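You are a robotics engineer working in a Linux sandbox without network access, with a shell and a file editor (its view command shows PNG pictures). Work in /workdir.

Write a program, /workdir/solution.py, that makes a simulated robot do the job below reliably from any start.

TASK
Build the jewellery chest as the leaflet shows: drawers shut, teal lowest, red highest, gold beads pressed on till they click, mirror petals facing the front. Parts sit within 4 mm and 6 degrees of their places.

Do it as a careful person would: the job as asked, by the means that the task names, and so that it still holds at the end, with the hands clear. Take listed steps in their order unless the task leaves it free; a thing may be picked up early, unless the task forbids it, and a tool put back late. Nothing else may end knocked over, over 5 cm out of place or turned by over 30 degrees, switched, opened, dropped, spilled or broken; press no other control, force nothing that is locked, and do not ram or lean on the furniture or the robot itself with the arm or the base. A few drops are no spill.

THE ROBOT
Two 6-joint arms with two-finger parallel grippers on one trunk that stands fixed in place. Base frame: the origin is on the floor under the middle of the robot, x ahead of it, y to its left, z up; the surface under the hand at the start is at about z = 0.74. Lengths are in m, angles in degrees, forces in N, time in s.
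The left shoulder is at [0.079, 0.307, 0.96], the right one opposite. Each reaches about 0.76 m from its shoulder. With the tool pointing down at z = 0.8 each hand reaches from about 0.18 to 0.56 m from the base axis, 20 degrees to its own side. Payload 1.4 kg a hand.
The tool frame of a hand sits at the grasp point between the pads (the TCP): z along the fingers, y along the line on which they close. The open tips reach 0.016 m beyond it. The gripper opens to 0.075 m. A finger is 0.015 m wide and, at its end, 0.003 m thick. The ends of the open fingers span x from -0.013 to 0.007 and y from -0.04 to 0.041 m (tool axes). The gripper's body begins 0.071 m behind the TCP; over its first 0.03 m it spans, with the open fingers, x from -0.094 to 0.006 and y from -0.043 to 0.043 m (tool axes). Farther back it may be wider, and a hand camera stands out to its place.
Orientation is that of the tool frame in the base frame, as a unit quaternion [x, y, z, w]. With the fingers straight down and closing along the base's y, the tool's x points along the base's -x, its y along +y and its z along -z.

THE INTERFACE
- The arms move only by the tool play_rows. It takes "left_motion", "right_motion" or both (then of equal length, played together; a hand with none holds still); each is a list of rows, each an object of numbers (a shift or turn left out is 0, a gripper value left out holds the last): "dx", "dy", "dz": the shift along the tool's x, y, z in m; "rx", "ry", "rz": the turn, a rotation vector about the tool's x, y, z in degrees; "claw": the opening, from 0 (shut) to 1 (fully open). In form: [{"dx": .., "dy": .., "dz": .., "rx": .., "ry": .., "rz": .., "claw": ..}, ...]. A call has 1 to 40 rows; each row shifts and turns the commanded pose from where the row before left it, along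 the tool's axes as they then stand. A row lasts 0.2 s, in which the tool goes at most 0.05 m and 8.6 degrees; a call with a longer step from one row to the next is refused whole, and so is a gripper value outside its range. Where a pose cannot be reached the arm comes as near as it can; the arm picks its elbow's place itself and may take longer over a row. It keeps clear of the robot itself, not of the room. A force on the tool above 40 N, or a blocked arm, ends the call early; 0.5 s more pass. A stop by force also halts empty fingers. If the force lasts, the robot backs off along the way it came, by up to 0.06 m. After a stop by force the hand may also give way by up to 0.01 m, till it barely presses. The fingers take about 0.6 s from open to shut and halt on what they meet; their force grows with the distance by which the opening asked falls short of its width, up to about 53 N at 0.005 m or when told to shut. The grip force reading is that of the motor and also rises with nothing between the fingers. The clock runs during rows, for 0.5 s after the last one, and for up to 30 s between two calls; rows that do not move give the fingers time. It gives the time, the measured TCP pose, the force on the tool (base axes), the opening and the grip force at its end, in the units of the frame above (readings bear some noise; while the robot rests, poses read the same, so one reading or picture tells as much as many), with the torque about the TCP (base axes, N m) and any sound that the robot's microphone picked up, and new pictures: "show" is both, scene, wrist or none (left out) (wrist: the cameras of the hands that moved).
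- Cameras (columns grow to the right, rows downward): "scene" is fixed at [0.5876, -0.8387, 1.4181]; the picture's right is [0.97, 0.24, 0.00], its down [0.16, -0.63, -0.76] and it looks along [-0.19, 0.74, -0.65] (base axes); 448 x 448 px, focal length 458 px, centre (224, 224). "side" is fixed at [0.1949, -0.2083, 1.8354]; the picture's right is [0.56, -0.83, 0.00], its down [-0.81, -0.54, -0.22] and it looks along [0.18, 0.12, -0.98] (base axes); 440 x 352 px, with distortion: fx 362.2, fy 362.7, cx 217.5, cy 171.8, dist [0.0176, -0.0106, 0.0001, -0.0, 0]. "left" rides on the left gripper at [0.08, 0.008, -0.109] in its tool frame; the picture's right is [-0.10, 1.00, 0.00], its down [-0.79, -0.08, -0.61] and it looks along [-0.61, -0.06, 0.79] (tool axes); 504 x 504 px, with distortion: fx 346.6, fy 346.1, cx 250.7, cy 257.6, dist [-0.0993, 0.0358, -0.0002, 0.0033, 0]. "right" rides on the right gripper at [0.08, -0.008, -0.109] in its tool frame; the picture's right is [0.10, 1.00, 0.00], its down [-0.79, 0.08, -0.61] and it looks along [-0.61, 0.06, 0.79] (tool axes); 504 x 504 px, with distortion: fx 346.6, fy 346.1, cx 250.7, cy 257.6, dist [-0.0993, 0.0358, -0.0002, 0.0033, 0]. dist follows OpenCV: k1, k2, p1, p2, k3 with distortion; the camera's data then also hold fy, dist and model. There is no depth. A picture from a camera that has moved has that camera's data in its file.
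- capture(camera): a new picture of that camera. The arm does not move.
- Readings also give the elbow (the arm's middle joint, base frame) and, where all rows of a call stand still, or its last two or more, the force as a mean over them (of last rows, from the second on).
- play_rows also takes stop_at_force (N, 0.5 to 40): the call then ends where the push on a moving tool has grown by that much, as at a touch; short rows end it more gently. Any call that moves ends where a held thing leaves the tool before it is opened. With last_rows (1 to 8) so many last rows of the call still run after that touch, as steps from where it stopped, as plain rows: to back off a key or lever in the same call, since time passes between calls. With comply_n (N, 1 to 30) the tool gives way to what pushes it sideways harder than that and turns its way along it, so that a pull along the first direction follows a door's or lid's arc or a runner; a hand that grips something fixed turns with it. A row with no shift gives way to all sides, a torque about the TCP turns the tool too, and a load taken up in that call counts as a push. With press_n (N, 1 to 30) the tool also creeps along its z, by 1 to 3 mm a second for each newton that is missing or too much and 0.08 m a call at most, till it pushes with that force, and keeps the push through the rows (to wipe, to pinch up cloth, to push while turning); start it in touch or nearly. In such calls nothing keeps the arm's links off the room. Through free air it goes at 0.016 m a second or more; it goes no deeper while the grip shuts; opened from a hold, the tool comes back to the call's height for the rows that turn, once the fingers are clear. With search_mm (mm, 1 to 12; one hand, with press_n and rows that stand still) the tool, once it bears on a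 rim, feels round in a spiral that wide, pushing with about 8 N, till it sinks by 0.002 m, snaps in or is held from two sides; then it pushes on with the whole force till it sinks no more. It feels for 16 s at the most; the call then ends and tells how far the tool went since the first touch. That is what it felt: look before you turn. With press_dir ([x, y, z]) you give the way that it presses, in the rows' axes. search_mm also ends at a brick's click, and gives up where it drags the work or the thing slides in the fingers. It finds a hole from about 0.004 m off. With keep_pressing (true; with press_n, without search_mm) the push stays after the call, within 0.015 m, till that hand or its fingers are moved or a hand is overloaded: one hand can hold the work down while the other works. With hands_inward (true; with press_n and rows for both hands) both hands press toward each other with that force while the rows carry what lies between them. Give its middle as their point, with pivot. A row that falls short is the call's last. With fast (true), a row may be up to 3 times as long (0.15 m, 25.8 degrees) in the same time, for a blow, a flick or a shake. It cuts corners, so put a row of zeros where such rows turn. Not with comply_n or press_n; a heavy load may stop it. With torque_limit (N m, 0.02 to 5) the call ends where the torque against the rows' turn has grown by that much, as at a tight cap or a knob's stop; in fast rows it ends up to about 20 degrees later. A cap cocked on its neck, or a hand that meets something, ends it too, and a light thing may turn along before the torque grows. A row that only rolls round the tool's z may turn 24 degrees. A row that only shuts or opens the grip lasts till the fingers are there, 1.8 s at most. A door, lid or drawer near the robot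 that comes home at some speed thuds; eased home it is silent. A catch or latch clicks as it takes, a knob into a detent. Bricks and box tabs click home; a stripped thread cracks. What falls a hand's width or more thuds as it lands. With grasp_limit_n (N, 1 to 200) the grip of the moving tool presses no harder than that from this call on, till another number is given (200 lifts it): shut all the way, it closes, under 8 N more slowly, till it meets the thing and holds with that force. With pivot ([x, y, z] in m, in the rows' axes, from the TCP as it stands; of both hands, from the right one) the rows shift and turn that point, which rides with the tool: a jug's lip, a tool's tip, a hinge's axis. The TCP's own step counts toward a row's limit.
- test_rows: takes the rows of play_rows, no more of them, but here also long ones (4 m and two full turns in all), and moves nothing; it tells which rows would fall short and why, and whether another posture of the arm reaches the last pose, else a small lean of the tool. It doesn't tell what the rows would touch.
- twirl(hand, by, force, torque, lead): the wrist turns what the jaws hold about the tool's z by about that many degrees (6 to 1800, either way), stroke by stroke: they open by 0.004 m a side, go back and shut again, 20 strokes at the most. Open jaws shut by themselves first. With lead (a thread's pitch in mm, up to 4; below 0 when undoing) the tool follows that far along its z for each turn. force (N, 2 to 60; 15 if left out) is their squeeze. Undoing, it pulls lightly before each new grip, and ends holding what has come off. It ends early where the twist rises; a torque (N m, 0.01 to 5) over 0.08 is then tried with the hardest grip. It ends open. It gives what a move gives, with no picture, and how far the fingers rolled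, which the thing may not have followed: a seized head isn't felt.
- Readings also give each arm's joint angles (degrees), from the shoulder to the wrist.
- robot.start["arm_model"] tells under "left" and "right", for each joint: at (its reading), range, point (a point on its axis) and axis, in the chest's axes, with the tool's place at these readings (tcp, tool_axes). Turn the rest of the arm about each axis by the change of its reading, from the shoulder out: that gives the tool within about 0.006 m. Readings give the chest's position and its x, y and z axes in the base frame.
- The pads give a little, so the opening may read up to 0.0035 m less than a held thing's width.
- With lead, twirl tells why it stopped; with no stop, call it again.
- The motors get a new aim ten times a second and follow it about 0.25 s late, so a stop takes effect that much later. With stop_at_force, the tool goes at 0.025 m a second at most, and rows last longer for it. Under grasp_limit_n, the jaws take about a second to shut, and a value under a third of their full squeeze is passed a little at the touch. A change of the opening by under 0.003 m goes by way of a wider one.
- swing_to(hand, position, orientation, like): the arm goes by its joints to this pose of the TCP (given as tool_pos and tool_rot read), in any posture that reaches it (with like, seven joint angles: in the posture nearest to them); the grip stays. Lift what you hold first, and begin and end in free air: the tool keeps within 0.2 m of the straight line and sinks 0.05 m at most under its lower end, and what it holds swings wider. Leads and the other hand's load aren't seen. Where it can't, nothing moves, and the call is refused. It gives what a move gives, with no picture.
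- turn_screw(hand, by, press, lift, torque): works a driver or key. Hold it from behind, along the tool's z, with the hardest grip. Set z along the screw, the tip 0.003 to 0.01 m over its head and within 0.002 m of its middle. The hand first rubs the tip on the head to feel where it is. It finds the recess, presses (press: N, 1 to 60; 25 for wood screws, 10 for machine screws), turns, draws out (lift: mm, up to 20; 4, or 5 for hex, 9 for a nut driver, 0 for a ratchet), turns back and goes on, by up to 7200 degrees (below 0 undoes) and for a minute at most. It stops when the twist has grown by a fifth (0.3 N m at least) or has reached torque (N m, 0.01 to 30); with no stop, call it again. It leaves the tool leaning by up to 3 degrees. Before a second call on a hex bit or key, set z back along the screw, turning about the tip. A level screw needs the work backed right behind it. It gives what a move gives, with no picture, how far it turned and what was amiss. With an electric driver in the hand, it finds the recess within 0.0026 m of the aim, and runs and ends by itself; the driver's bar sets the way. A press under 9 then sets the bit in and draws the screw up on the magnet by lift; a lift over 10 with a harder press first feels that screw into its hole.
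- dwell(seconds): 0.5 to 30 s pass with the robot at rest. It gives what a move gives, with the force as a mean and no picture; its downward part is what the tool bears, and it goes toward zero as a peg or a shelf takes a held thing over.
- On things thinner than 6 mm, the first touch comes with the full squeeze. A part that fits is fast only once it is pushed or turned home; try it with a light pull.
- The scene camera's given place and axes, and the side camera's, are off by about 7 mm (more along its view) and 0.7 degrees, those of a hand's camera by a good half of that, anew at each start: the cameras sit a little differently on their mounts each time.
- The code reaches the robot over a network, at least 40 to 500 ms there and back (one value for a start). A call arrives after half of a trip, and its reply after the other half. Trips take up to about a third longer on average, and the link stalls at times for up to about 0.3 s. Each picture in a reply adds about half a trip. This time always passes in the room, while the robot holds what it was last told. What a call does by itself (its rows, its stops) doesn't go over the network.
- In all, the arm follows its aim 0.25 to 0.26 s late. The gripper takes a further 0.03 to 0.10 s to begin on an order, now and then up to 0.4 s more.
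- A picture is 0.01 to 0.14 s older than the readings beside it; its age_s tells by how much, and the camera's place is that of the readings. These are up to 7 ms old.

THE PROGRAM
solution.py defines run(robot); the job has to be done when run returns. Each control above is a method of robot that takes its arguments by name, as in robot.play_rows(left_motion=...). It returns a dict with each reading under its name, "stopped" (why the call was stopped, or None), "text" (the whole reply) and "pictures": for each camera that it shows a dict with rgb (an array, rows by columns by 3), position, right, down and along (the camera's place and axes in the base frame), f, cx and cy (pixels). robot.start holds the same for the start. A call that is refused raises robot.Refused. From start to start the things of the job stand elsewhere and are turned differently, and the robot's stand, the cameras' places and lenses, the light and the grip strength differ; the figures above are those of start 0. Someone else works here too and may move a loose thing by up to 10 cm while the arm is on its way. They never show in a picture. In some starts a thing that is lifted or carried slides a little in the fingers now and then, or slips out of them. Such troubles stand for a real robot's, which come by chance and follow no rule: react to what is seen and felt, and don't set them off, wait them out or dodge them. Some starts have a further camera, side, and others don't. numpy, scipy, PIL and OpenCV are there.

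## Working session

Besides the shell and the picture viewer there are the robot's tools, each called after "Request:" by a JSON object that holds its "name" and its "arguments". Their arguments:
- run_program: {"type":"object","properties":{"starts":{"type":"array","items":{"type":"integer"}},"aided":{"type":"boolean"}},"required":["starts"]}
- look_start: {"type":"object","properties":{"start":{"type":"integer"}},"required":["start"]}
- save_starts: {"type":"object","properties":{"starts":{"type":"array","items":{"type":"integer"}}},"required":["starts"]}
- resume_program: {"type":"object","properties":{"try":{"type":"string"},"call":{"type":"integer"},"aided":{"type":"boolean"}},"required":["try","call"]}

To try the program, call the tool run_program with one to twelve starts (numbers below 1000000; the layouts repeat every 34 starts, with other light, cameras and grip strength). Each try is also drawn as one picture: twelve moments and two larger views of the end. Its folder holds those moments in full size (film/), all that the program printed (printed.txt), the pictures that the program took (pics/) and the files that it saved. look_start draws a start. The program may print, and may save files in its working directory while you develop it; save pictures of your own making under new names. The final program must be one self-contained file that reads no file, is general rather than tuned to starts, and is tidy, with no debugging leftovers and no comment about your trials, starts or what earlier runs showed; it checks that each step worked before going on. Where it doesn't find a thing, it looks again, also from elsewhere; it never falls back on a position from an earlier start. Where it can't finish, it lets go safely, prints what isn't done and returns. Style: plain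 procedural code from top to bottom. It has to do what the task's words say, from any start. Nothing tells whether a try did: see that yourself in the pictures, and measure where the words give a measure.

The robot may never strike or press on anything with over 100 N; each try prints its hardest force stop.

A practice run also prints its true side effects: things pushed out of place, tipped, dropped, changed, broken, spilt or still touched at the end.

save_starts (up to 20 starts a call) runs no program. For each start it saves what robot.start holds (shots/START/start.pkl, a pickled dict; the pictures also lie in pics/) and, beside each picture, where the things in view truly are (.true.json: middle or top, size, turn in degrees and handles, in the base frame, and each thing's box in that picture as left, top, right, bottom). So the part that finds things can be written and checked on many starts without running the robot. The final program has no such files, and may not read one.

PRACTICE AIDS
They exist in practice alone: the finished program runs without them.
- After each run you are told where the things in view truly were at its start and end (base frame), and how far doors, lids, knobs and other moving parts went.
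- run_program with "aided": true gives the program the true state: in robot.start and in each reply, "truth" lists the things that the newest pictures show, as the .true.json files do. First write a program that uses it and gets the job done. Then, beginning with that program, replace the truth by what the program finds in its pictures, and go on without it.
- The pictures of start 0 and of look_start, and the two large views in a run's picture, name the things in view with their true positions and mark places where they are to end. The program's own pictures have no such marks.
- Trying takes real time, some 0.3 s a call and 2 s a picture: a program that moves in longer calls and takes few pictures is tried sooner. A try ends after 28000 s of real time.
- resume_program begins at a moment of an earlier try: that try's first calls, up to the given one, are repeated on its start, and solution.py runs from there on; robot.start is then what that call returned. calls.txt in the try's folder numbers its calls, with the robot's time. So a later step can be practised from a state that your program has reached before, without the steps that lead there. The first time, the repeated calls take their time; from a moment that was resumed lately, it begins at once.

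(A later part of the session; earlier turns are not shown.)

Request:
{"name": "run_program", "arguments": {"starts": [343,344,345,346,348,349,352,358,363,364,367,369]}}

```text
start 343: the program ran to its end; ended at 1366 s after 592 calls; force stops 0; side effects: none; picture: runs/048_start343/film.png
truly, at the start (base frame, m): chest side panel middle [0.53, 0.031, 0.816], turned 0.0 degrees; chest side panel middle [0.53, 0.089, 0.816], turned 0.0 degrees; chest back panel middle [0.53, 0.151, 0.816], turned 0.0 degrees; marble chest top middle [0.567, 0.28, 0.759], turned 142.0 degrees; teal chest drawer middle [0.403, -0.265, 0.765], turned -90.0 degrees; purple chest drawer middle [0.533, -0.265, 0.765], turned -90.0 degrees; red chest drawer middle [0.533, -0.395, 0.765], turned -90.0 degrees; tall crest petal middle [0.391, 0.034, 0.791], turned 0.0 degrees; short crest petal middle [0.39, 0.092, 0.779], turned 0.0 degrees; short crest petal middle [0.39, 0.15, 0.779], turned 0.0 degrees; gold drawer bead middle [0.385, -0.357, 0.755], turned 89.0 degrees; gold drawer bead middle [0.395, -0.415, 0.755], turned -90.0 degrees; gold drawer bead middle [0.395, -0.465, 0.755], turned -90.0 degrees; grey project board middle [0.455, -0.1, 0.753], turned -90.0 degrees; marble chest plinth middle [0.503, -0.1, 0.759], turned -90.0 degrees
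truly, at the end (base frame, m): chest side panel middle [0.506, -0.06, 0.82], turned 0.0 degrees; chest side panel middle [0.506, -0.14, 0.82], turned -180.0 degrees; chest back panel middle [0.541, -0.1, 0.82], turned 90.0 degrees; marble chest top middle [0.507, -0.1, 0.889], turned -90.0 degrees; teal chest drawer middle [0.494, -0.101, 0.787], turned -90.0 degrees; purple chest drawer middle [0.495, -0.101, 0.823], turned -90.0 degrees; red chest drawer middle [0.495, -0.101, 0.859], turned -90.0 degrees; tall crest petal middle [0.524, -0.101, 0.929], turned -91.0 degrees; short crest petal middle [0.523, -0.137, 0.917], turned -90.0 degrees; short crest petal middle [0.523, -0.064, 0.917], turned -90.0 degrees; gold drawer bead middle [0.454, -0.101, 0.787], turned -90.0 degrees; gold drawer bead middle [0.454, -0.101, 0.823], turned 90.0 degrees; gold drawer bead middle [0.455, -0.101, 0.859], turned 90.0 degrees
The chest is built.

start 344: the program ran to its end; ended at 1913 s after 802 calls; force stops 0; side effects: none; picture: runs/048_start344/film.png
truly, at the start (base frame, m): chest side panel middle [0.58, -0.019, 0.816], turned 0.0 degrees; chest side panel middle [0.58, 0.039, 0.816], turned 0.0 degrees; chest back panel middle [0.58, 0.101, 0.816], turned 0.0 degrees; marble chest top middle [0.428, 0.206, 0.759], turned 27.0 degrees; teal chest drawer middle [0.453, -0.315, 0.765], turned -90.0 degrees; purple chest drawer middle [0.583, -0.315, 0.765], turned -90.0 degrees; red chest drawer middle [0.583, -0.445, 0.765], turned -90.0 degrees; tall crest petal middle [0.441, -0.016, 0.791], turned 0.0 degrees; short crest petal middle [0.44, 0.042, 0.779], turned 0.0 degrees; short crest petal middle [0.44, 0.1, 0.779], turned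 0.0 degrees; gold drawer bead middle [0.445, -0.415, 0.755], turned -90.0 degrees; gold drawer bead middle [0.445, -0.465, 0.755], turned -90.0 degrees; gold drawer bead middle [0.445, -0.515, 0.755], turned -90.0 degrees; grey project board middle [0.505, -0.15, 0.753], turned -90.0 degrees; marble chest plinth middle [0.553, -0.15, 0.759], turned -90.0 degrees
truly, at the end (base frame, m): chest side panel middle [0.548, -0.04, 0.774], turned 7.0 degrees; chest side panel middle [0.542, -0.195, 0.827], turned 180.0 degrees; chest back panel middle [0.383, -0.186, 0.751], turned 35.0 degrees; marble chest top middle [0.428, 0.206, 0.759], turned 27.0 degrees; teal chest drawer middle [0.453, -0.315, 0.765], turned -90.0 degrees; purple chest drawer middle [0.583, -0.315, 0.765], turned -90.0 degrees; red chest drawer middle [0.583, -0.445, 0.765], turned -90.0 degrees; tall crest petal middle [0.441, -0.016, 0.791], turned 0.0 degrees; short crest petal middle [0.44, 0.042, 0.779], turned 0.0 degrees; short crest petal middle [0.44, 0.1, 0.779], turned 0.0 degrees; gold drawer bead middle [0.445, -0.415, 0.755], turned -90.0 degrees; gold drawer bead middle [0.445, -0.465, 0.755], turned -90.0 degrees; gold drawer bead middle [0.445, -0.515, 0.755], turned -90.0 degrees
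Not done: back panel, top, teal drawer, purple drawer, red drawer, first bead, second bead, third bead, first short petal, second short petal, tall petal

start 345: the program ran to its end; ended at 1248 s after 542 calls; force stops 0; side effects: none; picture: runs/048_start345/film.png
truly, at the start (base frame, m): chest side panel middle [0.53, 0.031, 0.816], turned 0.0 degrees; chest side panel middle [0.53, 0.089, 0.816], turned 0.0 degrees; chest back panel middle [0.53, 0.151, 0.816], turned 0.0 degrees; marble chest top middle [0.516, 0.289, 0.759], turned 94.0 degrees; teal chest drawer middle [0.403, -0.265, 0.765], turned -90.0 degrees; purple chest drawer middle [0.533, -0.265, 0.765], turned -90.0 degrees; red chest drawer middle [0.533, -0.395, 0.765], turned -90.0 degrees; tall crest petal middle [0.391, 0.034, 0.791], turned 0.0 degrees; short crest petal middle [0.39, 0.092, 0.779], turned 0.0 degrees; short crest petal middle [0.39, 0.15, 0.779], turned 0.0 degrees; gold drawer bead middle [0.395, -0.365, 0.755], turned -90.0 degrees; gold drawer bead middle [0.395, -0.415, 0.755], turned -90.0 degrees; gold drawer bead middle [0.395, -0.465, 0.755], turned -90.0 degrees; grey project board middle [0.455, -0.1, 0.753], turned -90.0 degrees; marble chest plinth middle [0.503, -0.1, 0.759], turned -90.0 degrees
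truly, at the end (base frame, m): chest side panel middle [0.496, -0.054, 0.82], turned 0.0 degrees; chest side panel middle [0.497, -0.135, 0.82], turned -179.0 degrees; chest back panel middle [0.531, -0.094, 0.82], turned 90.0 degrees; marble chest top middle [0.497, -0.094, 0.889], turned -90.0 degrees; teal chest drawer middle [0.486, -0.095, 0.787], turned -90.0 degrees; purple chest drawer middle [0.486, -0.095, 0.823], turned -90.0 degrees; red chest drawer middle [0.486, -0.095, 0.859], turned -90.0 degrees; tall crest petal middle [0.514, -0.095, 0.929], turned -89.0 degrees; short crest petal middle [0.514, -0.131, 0.917], turned -90.0 degrees; short crest petal middle [0.513, -0.058, 0.917], turned -90.0 degrees; gold drawer bead middle [0.445, -0.095, 0.787], turned 90.0 degrees; gold drawer bead middle [0.445, -0.096, 0.859], turned 90.0 degrees; gold drawer bead middle [0.445, -0.095, 0.823], turned 90.0 degrees
The chest is built.

start 346: the program ran to its end; ended at 1281 s after 571 calls; force stops 0; side effects: none; picture: runs/048_start346/film.png
truly, at the start (base frame, m): chest side panel middle [0.48, -0.019, 0.816], turned 0.0 degrees; chest side panel middle [0.48, 0.039, 0.816], turned 0.0 degrees; chest back panel middle [0.48, 0.101, 0.816], turned 0.0 degrees; marble chest top middle [0.381, 0.193, 0.759], turned 45.0 degrees; teal chest drawer middle [0.353, -0.315, 0.765], turned -90.0 degrees; purple chest drawer middle [0.483, -0.315, 0.765], turned -90.0 degrees; red chest drawer middle [0.483, -0.445, 0.765], turned -90.0 degrees; tall crest petal middle [0.341, -0.016, 0.791], turned 0.0 degrees; short crest petal middle [0.34, 0.042, 0.779], turned 0.0 degrees; short crest petal middle [0.34, 0.1, 0.779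], turned 0.0 degrees; gold drawer bead middle [0.345, -0.415, 0.755], turned -90.0 degrees; gold drawer bead middle [0.345, -0.465, 0.755], turned -90.0 degrees; gold drawer bead middle [0.35, -0.534, 0.755], turned 66.0 degrees; grey project board middle [0.405, -0.15, 0.753], turned -90.0 degrees; marble chest plinth middle [0.453, -0.15, 0.759], turned -90.0 degrees; chest leaflet middle [0.724, -0.209, 0.873], turned -90.0 degrees
truly, at the end (base frame, m): chest side panel middle [0.456, -0.11, 0.82], turned 0.0 degrees; chest side panel middle [0.456, -0.191, 0.82], turned -180.0 degrees; chest back panel middle [0.491, -0.15, 0.82], turned 90.0 degrees; marble chest top middle [0.457, -0.15, 0.889], turned -90.0 degrees; teal chest drawer middle [0.445, -0.151, 0.787], turned -90.0 degrees; purple chest drawer middle [0.444, -0.151, 0.823], turned -90.0 degrees; red chest drawer middle [0.444, -0.151, 0.859], turned -90.0 degrees; tall crest petal middle [0.472, -0.151, 0.929], turned -90.0 degrees; short crest petal middle [0.472, -0.187, 0.917], turned -89.0 degrees; short crest petal middle [0.473, -0.114, 0.917], turned -90.0 degrees; gold drawer bead middle [0.405, -0.151, 0.787], turned 90.0 degrees; gold drawer bead middle [0.404, -0.151, 0.823], turned -90.0 degrees; gold drawer bead middle [0.404, -0.151, 0.859], turned 90.0 degrees
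The chest is built.

start 348: the program ran to its end; ended at 1262 s after 592 calls; force stops 0; side effects: none; picture: runs/048_start348/film.png
truly, at the start (base frame, m): chest side panel middle [0.53, 0.081, 0.816], turned 0.0 degrees; chest side panel middle [0.53, 0.139, 0.816], turned 0.0 degrees; chest back panel middle [0.53, 0.201, 0.816], turned 0.0 degrees; marble chest top middle [0.49, 0.364, 0.759], turned 26.0 degrees; teal chest drawer middle [0.403, -0.215, 0.765], turned -90.0 degrees; purple chest drawer middle [0.533, -0.215, 0.765], turned -90.0 degrees; red chest drawer middle [0.533, -0.345, 0.765], turned -90.0 degrees; tall crest petal middle [0.391, 0.084, 0.791], turned 0.0 degrees; short crest petal middle [0.39, 0.142, 0.779], turned 0.0 degrees; short crest petal middle [0.39, 0.2, 0.779], turned 0.0 degrees; gold drawer bead middle [0.38, -0.3, 0.755], turned -124.0 degrees; gold drawer bead middle [0.395, -0.365, 0.755], turned -90.0 degrees; gold drawer bead middle [0.395, -0.415, 0.755], turned -90.0 degrees; grey project board middle [0.455, -0.05, 0.753], turned -90.0 degrees; marble chest plinth middle [0.503, -0.05, 0.759], turned -90.0 degrees
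truly, at the end (base frame, m): chest side panel middle [0.506, -0.01, 0.82], turned 0.0 degrees; chest side panel middle [0.506, -0.09, 0.82], turned 180.0 degrees; chest back panel middle [0.541, -0.05, 0.82], turned 90.0 degrees; marble chest top middle [0.507, -0.05, 0.889], turned -90.0 degrees; teal chest drawer middle [0.495, -0.05, 0.787], turned -90.0 degrees; purple chest drawer middle [0.495, -0.05, 0.823], turned -90.0 degrees; red chest drawer middle [0.495, -0.049, 0.859], turned -90.0 degrees; tall crest petal middle [0.523, -0.051, 0.929], turned -90.0 degrees; short crest petal middle [0.523, -0.086, 0.917], turned -90.0 degrees; short crest petal middle [0.523, -0.013, 0.917], turned -89.0 degrees; gold drawer bead middle [0.455, -0.05, 0.787], turned -90.0 degrees; gold drawer bead middle [0.455, -0.05, 0.823], turned -90.0 degrees; gold drawer bead middle [0.455, -0.049, 0.859], turned 90.0 degrees
The chest is built.

start 349: the program ran to its end; ended at 1389 s after 622 calls; force stops 0; side effects: none; picture: runs/048_start349/film.png
truly, at the start (base frame, m): chest side panel middle [0.53, -0.019, 0.816], turned 0.0 degrees; chest side panel middle [0.53, 0.039, 0.816], turned 0.0 degrees; chest back panel middle [0.53, 0.101, 0.816], turned 0.0 degrees; marble chest top middle [0.495, 0.278, 0.758], turned 98.0 degrees; teal chest drawer middle [0.403, -0.315, 0.765], turned -90.0 degrees; purple chest drawer middle [0.533, -0.315, 0.765], turned -90.0 degrees; red chest drawer middle [0.533, -0.445, 0.765], turned -90.0 degrees; tall crest petal middle [0.391, -0.016, 0.791], turned 0.0 degrees; short crest petal middle [0.39, 0.042, 0.779], turned 0.0 degrees; short crest petal middle [0.39, 0.1, 0.779], turned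 0.0 degrees; gold drawer bead middle [0.395, -0.415, 0.755], turned -90.0 degrees; gold drawer bead middle [0.395, -0.465, 0.755], turned -90.0 degrees; gold drawer bead middle [0.395, -0.515, 0.755], turned -90.0 degrees; grey project board middle [0.455, -0.15, 0.753], turned -90.0 degrees; marble chest plinth middle [0.503, -0.15, 0.759], turned -90.0 degrees
truly, at the end (base frame, m): chest side panel middle [0.506, -0.11, 0.82], turned 0.0 degrees; chest side panel middle [0.506, -0.19, 0.82], turned -180.0 degrees; chest back panel middle [0.541, -0.15, 0.82], turned -90.0 degrees; marble chest top middle [0.507, -0.15, 0.889], turned -90.0 degrees; teal chest drawer middle [0.495, -0.15, 0.787], turned -90.0 degrees; purple chest drawer middle [0.495, -0.15, 0.823], turned -90.0 degrees; red chest drawer middle [0.495, -0.151, 0.859], turned -90.0 degrees; tall crest petal middle [0.523, -0.151, 0.929], turned -90.0 degrees; short crest petal middle [0.523, -0.186, 0.917], turned -90.0 degrees; short crest petal middle [0.523, -0.113, 0.917], turned -90.0 degrees; gold drawer bead middle [0.455, -0.15, 0.823], turned -90.0 degrees; gold drawer bead middle [0.455, -0.15, 0.787], turned 90.0 degrees; gold drawer bead middle [0.455, -0.151, 0.859], turned -90.0 degrees
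The chest is built.

start 352: the program ran to its end; ended at 1557 s after 699 calls; force stops 0; side effects: none; picture: runs/048_start352/film.png
truly, at the start (base frame, m): chest side panel middle [0.58, 0.232, 0.816], turned 0.0 degrees; chest side panel middle [0.58, 0.29, 0.816], turned 0.0 degrees; chest back panel middle [0.58, 0.351, 0.816], turned 0.0 degrees; marble chest top middle [0.417, 0.435, 0.759], turned -28.0 degrees; teal chest drawer middle [0.453, -0.065, 0.765], turned -90.0 degrees; purple chest drawer middle [0.583, -0.065, 0.765], turned -90.0 degrees; red chest drawer middle [0.583, -0.195, 0.765], turned -90.0 degrees; tall crest petal middle [0.441, 0.234, 0.791], turned 0.0 degrees; short crest petal middle [0.44, 0.292, 0.779], turned 0.0 degrees; short crest petal middle [0.44, 0.35, 0.779], turned 0.0 degrees; gold drawer bead middle [0.425, -0.156, 0.755], turned -13.0 degrees; gold drawer bead middle [0.445, -0.215, 0.755], turned -90.0 degrees; gold drawer bead middle [0.442, -0.277, 0.755], turned 85.0 degrees; grey project board middle [0.505, 0.1, 0.753], turned -90.0 degrees; marble chest plinth middle [0.553, 0.1, 0.759], turned -90.0 degrees
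truly, at the end (base frame, m): chest side panel middle [0.556, 0.14, 0.82], turned 0.0 degrees; chest side panel middle [0.556, 0.06, 0.82], turned -180.0 degrees; chest back panel middle [0.592, 0.1, 0.82], turned -90.0 degrees; marble chest top middle [0.558, 0.1, 0.889], turned -90.0 degrees; teal chest drawer middle [0.545, 0.099, 0.787], turned -90.0 degrees; purple chest drawer middle [0.545, 0.099, 0.823], turned -90.0 degrees; red chest drawer middle [0.546, 0.099, 0.859], turned -90.0 degrees; tall crest petal middle [0.574, 0.099, 0.929], turned -90.0 degrees; short crest petal middle [0.574, 0.063, 0.917], turned -90.0 degrees; short crest petal middle [0.574, 0.136, 0.917], turned -90.0 degrees; gold drawer bead middle [0.505, 0.099, 0.787], turned 90.0 degrees; gold drawer bead middle [0.505, 0.099, 0.823], turned 90.0 degrees; gold drawer bead middle [0.505, 0.099, 0.859], turned -90.0 degrees
The chest is built.

start 358: the program ran to its end; ended at 3493 s after 1743 calls; force stops 0; side effects: none; picture: runs/048_start358/film.png
truly, at the start (base frame, m): chest side panel middle [0.53, 0.131, 0.816], turned 0.0 degrees; chest side panel middle [0.53, 0.189, 0.816], turned 0.0 degrees; chest back panel middle [0.53, 0.251, 0.816], turned 0.0 degrees; marble chest top middle [0.521, 0.436, 0.758], turned -164.0 degrees; teal chest drawer middle [0.403, -0.165, 0.765], turned -90.0 degrees; purple chest drawer middle [0.533, -0.165, 0.765], turned -90.0 degrees; red chest drawer middle [0.533, -0.295, 0.765], turned -90.0 degrees; tall crest petal middle [0.391, 0.134, 0.791], turned 0.0 degrees; short crest petal middle [0.39, 0.192, 0.779], turned 0.0 degrees; short crest petal middle [0.39, 0.25, 0.779], turned 0.0 degrees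; gold drawer bead middle [0.382, -0.271, 0.755], turned -57.0 degrees; gold drawer bead middle [0.395, -0.315, 0.755], turned -90.0 degrees; gold drawer bead middle [0.395, -0.365, 0.755], turned -90.0 degrees; grey project board middle [0.455, 0.0, 0.753], turned -90.0 degrees; marble chest plinth middle [0.503, 0.0, 0.759], turned -90.0 degrees; chest leaflet middle [0.733, -0.054, 0.873], turned -90.0 degrees
truly, at the end (base frame, m): chest side panel middle [0.506, 0.04, 0.82], turned 1.0 degrees; chest side panel middle [0.506, -0.041, 0.82], turned 180.0 degrees; chest back panel middle [0.543, -0.001, 0.82], turned -90.0 degrees; marble chest top middle [0.522, -0.011, 0.896], turned -90.0 degrees; teal chest drawer middle [0.495, -0.001, 0.787], turned -90.0 degrees; purple chest drawer middle [0.495, -0.001, 0.823], turned -90.0 degrees; red chest drawer middle [0.495, -0.002, 0.859], turned -89.0 degrees; tall crest petal middle [0.48, -0.211, 0.752], turned 25.0 degrees; short crest petal middle [0.538, -0.047, 0.925], turned -90.0 degrees; short crest petal middle [0.414, 0.381, 0.752], turned 25.0 degrees; gold drawer bead middle [0.455, -0.001, 0.787], turned -90.0 degrees; gold drawer bead middle [0.454, -0.002, 0.859], turned -89.0 degrees; gold drawer bead middle [0.455, -0.001, 0.823], turned -90.0 degrees
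Not done: second short petal
Not done: tall petal
The chest is built.

start 363: the program ran to its end; ended at 1477 s after 683 calls; force stops 0; side effects: none; picture: runs/048_start363/film.png
truly, at the start (base frame, m): chest side panel middle [0.58, 0.081, 0.816], turned 0.0 degrees; chest side panel middle [0.58, 0.139, 0.816], turned 0.0 degrees; chest back panel middle [0.58, 0.201, 0.816], turned 0.0 degrees; marble chest top middle [0.504, 0.304, 0.759], turned -11.0 degrees; teal chest drawer middle [0.453, -0.215, 0.765], turned -90.0 degrees; purple chest drawer middle [0.583, -0.215, 0.765], turned -90.0 degrees; red chest drawer middle [0.583, -0.345, 0.765], turned -90.0 degrees; tall crest petal middle [0.441, 0.084, 0.791], turned 0.0 degrees; short crest petal middle [0.44, 0.142, 0.779], turned 0.0 degrees; short crest petal middle [0.44, 0.2, 0.779], turned 0.0 degrees; gold drawer bead middle [0.445, -0.315, 0.755], turned -90.0 degrees; gold drawer bead middle [0.445, -0.365, 0.755], turned -90.0 degrees; gold drawer bead middle [0.445, -0.415, 0.755], turned -90.0 degrees; grey project board middle [0.505, -0.05, 0.753], turned -90.0 degrees; marble chest plinth middle [0.553, -0.05, 0.759], turned -90.0 degrees
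truly, at the end (base frame, m): chest side panel middle [0.556, -0.01, 0.82], turned 0.0 degrees; chest side panel middle [0.556, -0.09, 0.82], turned -180.0 degrees; chest back panel middle [0.592, -0.05, 0.82], turned -90.0 degrees; marble chest top middle [0.557, -0.05, 0.889], turned -90.0 degrees; teal chest drawer middle [0.545, -0.049, 0.787], turned -90.0 degrees; purple chest drawer middle [0.545, -0.05, 0.823], turned -90.0 degrees; red chest drawer middle [0.545, -0.05, 0.859], turned -91.0 degrees; tall crest petal middle [0.574, -0.051, 0.929], turned -90.0 degrees; short crest petal middle [0.573, -0.087, 0.917], turned -90.0 degrees; short crest petal middle [0.573, -0.014, 0.917], turned -91.0 degrees; gold drawer bead middle [0.505, -0.05, 0.823], turned 90.0 degrees; gold drawer bead middle [0.505, -0.049, 0.859], turned -89.0 degrees
The chest is built.

start 364: the program ran to its end; ended at 1484 s after 714 calls; force stops 0; side effects: none; picture: runs/048_start364/film.png
truly, at the start (base frame, m): chest side panel middle [0.53, 0.182, 0.816], turned 0.0 degrees; chest side panel middle [0.53, 0.24, 0.816], turned 0.0 degrees; chest back panel middle [0.53, 0.301, 0.816], turned 0.0 degrees; marble chest top middle [0.563, 0.401, 0.759], turned 167.0 degrees; teal chest drawer middle [0.403, -0.115, 0.765], turned -90.0 degrees; purple chest drawer middle [0.533, -0.115, 0.765], turned -90.0 degrees; red chest drawer middle [0.533, -0.245, 0.765], turned -90.0 degrees; tall crest petal middle [0.391, 0.184, 0.791], turned 0.0 degrees; short crest petal middle [0.39, 0.242, 0.779], turned 0.0 degrees; short crest petal middle [0.39, 0.3, 0.779], turned 0.0 degrees; gold drawer bead middle [0.395, -0.215, 0.755], turned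 -90.0 degrees; gold drawer bead middle [0.397, -0.248, 0.755], turned 91.0 degrees; gold drawer bead middle [0.414, -0.315, 0.755], turned 150.0 degrees; grey project board middle [0.455, 0.05, 0.753], turned -90.0 degrees; marble chest plinth middle [0.503, 0.05, 0.759], turned -90.0 degrees
truly, at the end (base frame, m): chest side panel middle [0.506, 0.089, 0.82], turned 0.0 degrees; chest side panel middle [0.506, 0.009, 0.82], turned -180.0 degrees; chest back panel middle [0.542, 0.049, 0.82], turned -90.0 degrees; marble chest top middle [0.508, 0.05, 0.889], turned -90.0 degrees; teal chest drawer middle [0.496, 0.05, 0.787], turned -90.0 degrees; purple chest drawer middle [0.496, 0.049, 0.823], turned -90.0 degrees; red chest drawer middle [0.496, 0.048, 0.859], turned -90.0 degrees; tall crest petal middle [0.524, 0.048, 0.929], turned -90.0 degrees; short crest petal middle [0.524, 0.013, 0.917], turned -90.0 degrees; short crest petal middle [0.524, 0.086, 0.917], turned -90.0 degrees; gold drawer bead middle [0.455, 0.049, 0.823], turned 90.0 degrees; gold drawer bead middle [0.455, 0.049, 0.787], turned -90.0 degrees; gold drawer bead middle [0.455, 0.048, 0.859], turned 90.0 degrees
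The chest is built.

start 367: the program ran to its end; ended at 1325 s after 600 calls; force stops 0; side effects: none; picture: runs/048_start367/film.png
truly, at the start (base frame, m): chest side panel middle [0.48, 0.031, 0.816], turned 0.0 degrees; chest side panel middle [0.48, 0.089, 0.816], turned 0.0 degrees; chest back panel middle [0.48, 0.151, 0.816], turned 0.0 degrees; marble chest top middle [0.388, 0.29, 0.759], turned 146.0 degrees; teal chest drawer middle [0.353, -0.265, 0.765], turned -90.0 degrees; purple chest drawer middle [0.483, -0.265, 0.765], turned -90.0 degrees; red chest drawer middle [0.483, -0.395, 0.765], turned -90.0 degrees; tall crest petal middle [0.341, 0.034, 0.791], turned 0.0 degrees; short crest petal middle [0.34, 0.092, 0.779], turned 0.0 degrees; short crest petal middle [0.34, 0.15, 0.779], turned 0.0 degrees; gold drawer bead middle [0.345, -0.365, 0.755], turned -90.0 degrees; gold drawer bead middle [0.358, -0.419, 0.755], turned 100.0 degrees; gold drawer bead middle [0.345, -0.465, 0.755], turned -90.0 degrees; marble chest plinth middle [0.453, -0.1, 0.759], turned -90.0 degrees; grey project board middle [0.405, -0.1, 0.753], turned -90.0 degrees; chest leaflet middle [0.724, -0.115, 0.873], turned -92.0 degrees
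truly, at the end (base frame, m): chest side panel middle [0.456, -0.059, 0.82], turned 0.0 degrees; chest side panel middle [0.456, -0.14, 0.82], turned -180.0 degrees; chest back panel middle [0.491, -0.1, 0.82], turned 90.0 degrees; marble chest top middle [0.457, -0.099, 0.889], turned -90.0 degrees; teal chest drawer middle [0.445, -0.1, 0.787], turned -90.0 degrees; purple chest drawer middle [0.445, -0.1, 0.823], turned -90.0 degrees; red chest drawer middle [0.445, -0.1, 0.859], turned -90.0 degrees; tall crest petal middle [0.473, -0.1, 0.929], turned -90.0 degrees; short crest petal middle [0.473, -0.136, 0.917], turned -90.0 degrees; short crest petal middle [0.474, -0.063, 0.917], turned -90.0 degrees; gold drawer bead middle [0.405, -0.1, 0.823], turned 90.0 degrees; gold drawer bead middle [0.405, -0.1, 0.787], turned 90.0 degrees; gold drawer bead middle [0.405, -0.1, 0.859], turned 90.0 degrees
The chest is built.

start 369: the program ran to its end; ended at 1320 s after 576 calls; force stops 0; side effects: none; picture: runs/048_start369/film.png
truly, at the start (base frame, m): chest side panel middle [0.53, 0.081, 0.816], turned 0.0 degrees; chest side panel middle [0.53, 0.139, 0.816], turned 0.0 degrees; chest back panel middle [0.53, 0.201, 0.816], turned 0.0 degrees; marble chest top middle [0.491, 0.332, 0.759], turned 138.0 degrees; teal chest drawer middle [0.403, -0.215, 0.765], turned -90.0 degrees; purple chest drawer middle [0.533, -0.215, 0.765], turned -90.0 degrees; red chest drawer middle [0.533, -0.345, 0.765], turned -90.0 degrees; tall crest petal middle [0.391, 0.084, 0.791], turned 0.0 degrees; short crest petal middle [0.39, 0.142, 0.779], turned 0.0 degrees; short crest petal middle [0.39, 0.2, 0.779], turned 0.0 degrees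; gold drawer bead middle [0.395, -0.315, 0.755], turned -90.0 degrees; gold drawer bead middle [0.395, -0.365, 0.755], turned -90.0 degrees; gold drawer bead middle [0.395, -0.415, 0.755], turned -90.0 degrees; grey project board middle [0.455, -0.05, 0.753], turned -90.0 degrees; marble chest plinth middle [0.503, -0.05, 0.759], turned -90.0 degrees
truly, at the end (base frame, m): chest side panel middle [0.504, -0.009, 0.82], turned 0.0 degrees; chest side panel middle [0.504, -0.089, 0.82], turned -180.0 degrees; chest back panel middle [0.539, -0.049, 0.82], turned 90.0 degrees; marble chest top middle [0.505, -0.049, 0.889], turned -90.0 degrees; teal chest drawer middle [0.493, -0.049, 0.787], turned -90.0 degrees; purple chest drawer middle [0.493, -0.049, 0.823], turned -90.0 degrees; red chest drawer middle [0.493, -0.049, 0.859], turned -90.0 degrees; tall crest petal middle [0.521, -0.05, 0.929], turned -90.0 degrees; short crest petal middle [0.521, -0.086, 0.917], turned -90.0 degrees; short crest petal middle [0.521, -0.012, 0.917], turned -90.0 degrees; gold drawer bead middle [0.452, -0.049, 0.823], turned 90.0 degrees; gold drawer bead middle [0.452, -0.049, 0.859], turned 90.0 degrees; gold drawer bead middle [0.453, -0.049, 0.787], turned 90.0 degrees
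The chest is built.
```

```bash
cd /workdir; ./smx 048 | cut -c1-230 | head -50; echo; grep -A400 "===== back" runs/048_start344/log.txt | grep -E "plan|!!|inspect|MISS|< |pecked|fit [0-9]+ [0-9]+ back|plinth|board|> put" | sed -E 's/\[\(.*\)\]/[..]/' | cut -c1-110 | head -40
```

```text
343:top:162(hand2 take2 pk3 rub2 !peck) purple_dr:125(!grip !pick find pres) first_bea:62(take2) second_be:145(take2 stea2 pk3 !peck)
344:back_pane:1687(hand2 take45 pk17 rub17 !peck6 !follow_board43 !put15 set_)
345:tall_peta:113(!pick find take2 !take_aim !put)
346:first_sid:76(take2 pk3 rub2 !peck) first_bea:103(pk2 snap2 STOP pres)
348:third_bea:105(!follow_board !pick find stea pk2)
349:second_si:113(hand take2 pk2 rub2) first_bea:84(snap2 STOP pres)
352:top:112(!follow_board !pick find hand pk2 rub) first_bea:99(snap2 STOP pres) second_be:194(take2 !follow_board stea2 pk4 !peck)
358:first_sho:139(hand2 !follow_board) second_sh:1185(take45 !follow_board45 rub !peck !put15 set_) tall_peta:1309(take45 !follow_board45 !put15 hand4 pk2 rub2 !peck set_)
363:top:104(hand take2 pk3 rub2 !peck) purple_dr:144(THUD !travel !put find pres) red_drawe:109(!follow_board !pick find pres) first_sho:222(hand2 take3 pk6 rub5 !peck2)
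364:first_bea:77(take2 pk4 !peck) second_be:127(take2 stea2 pk3 !peck) third_bea:275(take4 stea4 pk4 !snap_on3 set_ !put find) first_sho:129(hand2 !follow_board)
367:first_sid:93(take2 pk3 rub2 !peck)
369:

218 plan back panel 1.9s [..] 
319 > put back panel T[37 0 22 0 0 90]
  340 fit 25 plinth [0.8 1.3 -0.4 0 0.1 0.2] 0.70
  350 fit 26 plinth [0.2 -0.3 -0.2 0.1 0 0] 0.67
  350 fit 25 26 back [5.2 -0.6 -0.7 -0.2 -1.6 0.1] 0.79
  376 pecked [4.7 -0.5 8.2 0 -1 0.1]
  383 fit 27 plinth [-1.2 -1.3 0.3 0.1 0 -0.5] 0.72
  391 fit 28 plinth [-0.5 -0.4 -0.1 0 0 -0.4] 0.73
  391 fit 27 28 back [-3.5 -0.9 0.4 -0.2 2 0.3] 0.84
  446 pecked [1 -0.2 14.7 0.3 -1.1 -0.1]
 446 < peck False 
  452 fit 29 plinth [0.5 2.1 0.1 -0.1 0 -0.3] 0.32
  459 fit 30 plinth [-0.8 -0.3 -0.2 0 0 0.5] 0.45
  459 > follow_board left
   464 board T[0.1 0.1 0.7 -0.1 -0.1 0]
  464 < follow_board False 
  469 fit 31 plinth [-0.5 -0.9 0 0 0 0.2] 0.40
  473 fit 32 plinth [-0.5 -1.1 -0.1 0.1 0 0] 0.47
  479 fit 33 plinth [-0.3 0 -0.2 0 -0.1 0.2] 0.44
  531 pecked [-0.8 -1.9 17.9 -0.1 0.1 -0.1]
 531 < peck False 
534 < put False cpu 15.1
534 plan back panel 0.9s [..] 
534 > put back panel T[37 0 22 0 0 90]
  539 fit 34 plinth [1.1 2.3 0.1 -0.1 0 0.9] 0.19
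  545 fit 35 plinth [-0.2 0.6 -0.3 -0.1 0 0.1] 0.39
  545 > follow_board left
   552 board T[-0.1 0.3 0.3 0 -0.2 0]
  552 < follow_board False 
  559 fit 36 plinth [0 0.9 -0.2 -0.1 -0.1 -0.2] 0.39
  563 fit 37 plinth [-0.7 0 0.1 0 0 0.1] 0.41
  568 fit 38 plinth [-1 0.1 0 0 0 0] 0.42
  571 fit 39 plinth [2 1.8 0.1 -0.1 0 0.7] 0.17
  574 fit 40 plinth [0.2 0 0.1 0 0 -0.2] 0.32
  574 > follow_board left
   582 board T[0.1 0.7 0.3 0 -0.1 0.2]
  582 < follow_board False 
  589 fit 41 plinth [-0.3 -0.1 0.2 0 0 -0.3] 0.44
  593 fit 42 plinth [0.2 -0.1 0 0 0 -0.3] 0.38
  599 fit 43 plinth [-1 -0.5 -0.1 0 -0.1 0.4] 0.37
```

```bash
cd /workdir && awk '/===== top/,/===== teal/' runs/048_start358/log.txt | grep -E "inspect|pecked" | cut -c1-110;  awk '/===== first short/,/===== tall/' runs/048_start358/log.txt | grep -E "=====|plan|!!|inspect|MISS|< |pecked|fit [0-9]+ [0-9]+ short| top |board|> put|> hand|tip" | sed -E 's/\[\(.*\)\]/[..]/' | cut -c1-120 | head -44
```

```text
  358 pecked [0.1 0.9 0.3 -0.3 0 0]
 365 inspect 0.03 [-0.2 0.4 0 0.1 -0.4 0.1]
850 ===== first short petal
850 plan first short petal 2.5s [..] 
867 > hand_over first short petal
897 > hand_over first short petal
926 > put first short petal T[20.5 -36.5 152.5 0 0 -90]
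  942 fit 69 top [-0.1 -3.6 1.8 -0.3 -0.1 -0.3] 0.57
  946 fit 70 top [0.6 -0.9 -0.1 0 0.1 -0.2] 0.31
  946 > follow_board right
   951 board T[-1.4 1.2 0.2 0 -0.1 0.2]
  951 < follow_board False 
  955 fit 71 top [1.5 -0.4 0.2 0 0 -0.3] 0.34
  959 fit 72 top [1.3 -0.7 0.2 0 0.1 -0.2] 0.38
  961 fit 73 top [1 -0.4 0.1 0 0.1 -0.3] 0.34
  973 stroke l from [-0.8 0.3 6.1] tip [1.9 -1.4 -7.7] F [1.5, 0.0, 2.2]
  973 pecked [1.8 -1.3 2.8 -0.2 -0.5 -0.1]
 980 fit 74 top [0.9 0.1 0.5 -0.1 0 0.1] 0.29
 980 inspect 5.93 [1.1 -1.2 5.9 1.2 1.1 0.2]
 984 fit 75 top [-0.1 0.2 0 0 0 0.2] 0.34
 984 inspect 6.30 [0.4 -1 6.3 1.5 0.8 0.1]
 989 fit 76 top [-0.1 0.2 -0.2 -0.1 0 0.1] 0.44
 989 inspect -2.93 [0.2 0.1 -2.9 0 0.1 0.2]
989 ===== second short petal
989 plan second short petal 1.3s [..] 
1007 > put second short petal T[20.5 36.5 152.5 0 0 -90]
  1016 fit 78 top [-0.3 0.3 0 0 0 0.9] 0.37
  1018 fit 79 top [0 0.1 0.4 -0.1 -0.1 0.3] 0.33
  1018 > follow_board right
   1024 board T[-1 1.7 0 0 -0.2 0.2]
  1024 < follow_board False 
  1029 fit 80 top [1.7 -0.6 0.3 0 0 0.3] 0.40
  1032 fit 81 top [1.7 -0.4 0.2 0 0.1 -0.6] 0.31
  1035 fit 82 top [1.5 -0.6 0.2 0 0 0] 0.41
  1037 fit 83 top [-0.3 0.4 0 0 0 0.8] 0.37
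  1041 fit 84 top [0.5 -1.7 0.1 0 0 0.5] 0.44
  1041 > follow_board right
   1045 board T[-1.7 1.8 -0.2 0 0 0.2]
  1045 < follow_board False 
  1049 fit 85 top [1.5 -0.6 0.2 0 0.1 -0.1] 0.45
  1054 fit 86 top [-1.7 -0.6 0.1 0 0 0.1] 0.41
  1055 fit 87 top [-1.5 -0.1 0.4 0 0 -0.4] 0.43
  1067 stroke l from [-0.6 0.5 7.4] tip [1.2 -1.6 5.7] F [1.4, 0.0, 5.1]
  1076 pecked [-1.6 0.5 13.3 0.8 1.5 0]
 1076 < peck False 
  1082 fit 88 top [0.6 0.9 -0.2 0 0 0] 0.31
```

```bash
cd /workdir && cat src/m_run.py && cat build.py
```

```text
# ---------------------------------------------------------------- the leaflet's steps

TRIES = 15


def new_job(goal, way, entry, mouth, on, **more):
    """The part enters the mouth along the way, and is home at the goal after `entry` mm.

    It is aimed at the parts that it goes `on`, which may stand off by their `play`, and checked `against` some.
    It waits `aside` of its way, comes in with a `lift`, is guided from the `throat` on, and let go up to
    `short` of home.  `push` is the spot on it, and the gap between the fingers, for pressing it home, which `tips` the chest
    unless that is held down."""
    return {"goal": goal, "way": way, "entry": entry, "mouth": np.array(mouth, float), "on": on, "against": on,
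            "play": (1, 1, 0.3, 0.2, 0.2, 1), "aside": np.zeros(3), "lift": 0, "throat": 4.5, "short": 0,
            "push": None, "snaps": False, "tips": False, **more}


def leaflet():
    walls = ["plinth", "first side panel", "second side panel", "back panel"]
    jobs = {"first side panel": new_job(part_pose((1.5, 44, 22)), -Z, 15, (1.5, 44, 22), walls[:1]),
            "second side panel": new_job(part_pose((1.5, -44, 22), 180), -Z, 15, (1.5, -44, 22), walls[:2]),
            "back panel": new_job(part_pose((37, 0, 22), -90), -Z, 15, (37, 0, 22), walls[:3], aside=16 * X),
            "top": new_job(part_pose((2.5, 0, 130.5)), -Z, 7, (2.5, 0, 137.5), walls, push=((-8, 0, 11), 0))}
    for k, (colour, short) in enumerate((("teal", 35), ("purple", 35), ("red", 15))):
        jobs[colour + " drawer"] = new_job(part_pose((-36.5, 0, 22 + 36 * k)), X, 66.5, (-36.5, 0, 38 + 36 * k), walls + ["top"],
                                           aside=(8 * X + 10 * Z) * (k < 2), short=short, push=((-5, 0, 16.5), 18), throat=10.5, lift=0.7)
    for k, (name, colour) in enumerate((("first", "teal"), ("second", "purple"), ("third", "red"))):
        jobs[name + " bead"] = new_job(pose((-49, 0, 38.5 + 36 * k), turn(-90 * Y)), X, 9.5, (-51, 0, 38.5 + 36 * k), [colour + " drawer"],
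                                       against=walls + ["top"], play=(1.5, 1.2, 0.6, 0.5, 0.5, 1), aside=12 * Z, push=((0, 0, 7.5), 0),
                                       throat=6.7, snaps=True, tips=k > 0)
    for name, y in (("first short petal", -36.5), ("second short petal", 36.5), ("tall petal", 0)):
        jobs[name] = new_job(part_pose((20.5, y, 152.5), -90), -Z, 10.5, (20.5, y, 152.5), ["top"])
    return jobs


def seat(world, name, job, goal):
    """Checks that a part that was let go is home.  Where it isn't, presses it on, or else looks at it from elsewhere."""
    part = world["parts"][name]
    for count, allowed in enumerate((1.5, 2, 3.2, 3.2) if job["push"] else (3.2, 3.2, 3.5)):
        if count and job["push"] and not press(world, name, job):
            break
        if count and not job["push"]:
            part["pose"], world["watcher"] = goal, None
        short = inspect(world, name, job, goal)
        if short is None:
            break
        if short < allowed and (world["snapped"] or not job["snaps"] or allowed > 3):
            part["pose"] = goal
            return True
    part["sure"] = False
    return False


def mount(world, name, job):
    """Brings one part to its place, beginning anew from where it is after each mishap."""
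    part, world["snapped"] = world["parts"][name], False
    for _ in range(TRIES):
        if not (still_held(world, name) or part["sure"] or find(world, name)):
            return False
        steps = plan(world, name, job)
        if steps is None:
            if not sweep(world, name, job):
                return False
            continue
        part["tried"] += steps
        if (part["holder"] or pick(world, name, steps[0])) and all(hand_over(world, name, step) for step in steps[1:]):
            if "put" not in steps[-1]:
                set_down(world, name, job)
                continue
            goal = pose(job["goal"][:3, 3], steps[-1]["put"][:3, :3])
            if put(world, name, job, goal) and seat(world, name, job, goal):
                return True
    return False


def run(robot):
    world, jobs = new_world(robot), leaflet()
    if survey(world):
        for name in [*STREWN, *jobs]:
            if not world["parts"][name]["sure"]:
                find(world, name)
        for name in list(jobs):
            if not mount(world, name, jobs[name]):
                break
            del jobs[name]
    for hand in HANDS:
        for name in held_by(world, hand):
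            set_down(world, name)
        park(world, hand)
    print("Not done: " + ", ".join(jobs) if jobs else "The chest is built.")
import sys,glob
src=''.join(open(f).read() for f in sorted(glob.glob('/workdir/src/*.py')))
for f in sys.argv[1:]: src+='\n\n'+open(f).read()
compile(src,'solution.py','exec')
open('/workdir/solution.py','w').write(src)
print(len(src.split('\n')),'lines')
```

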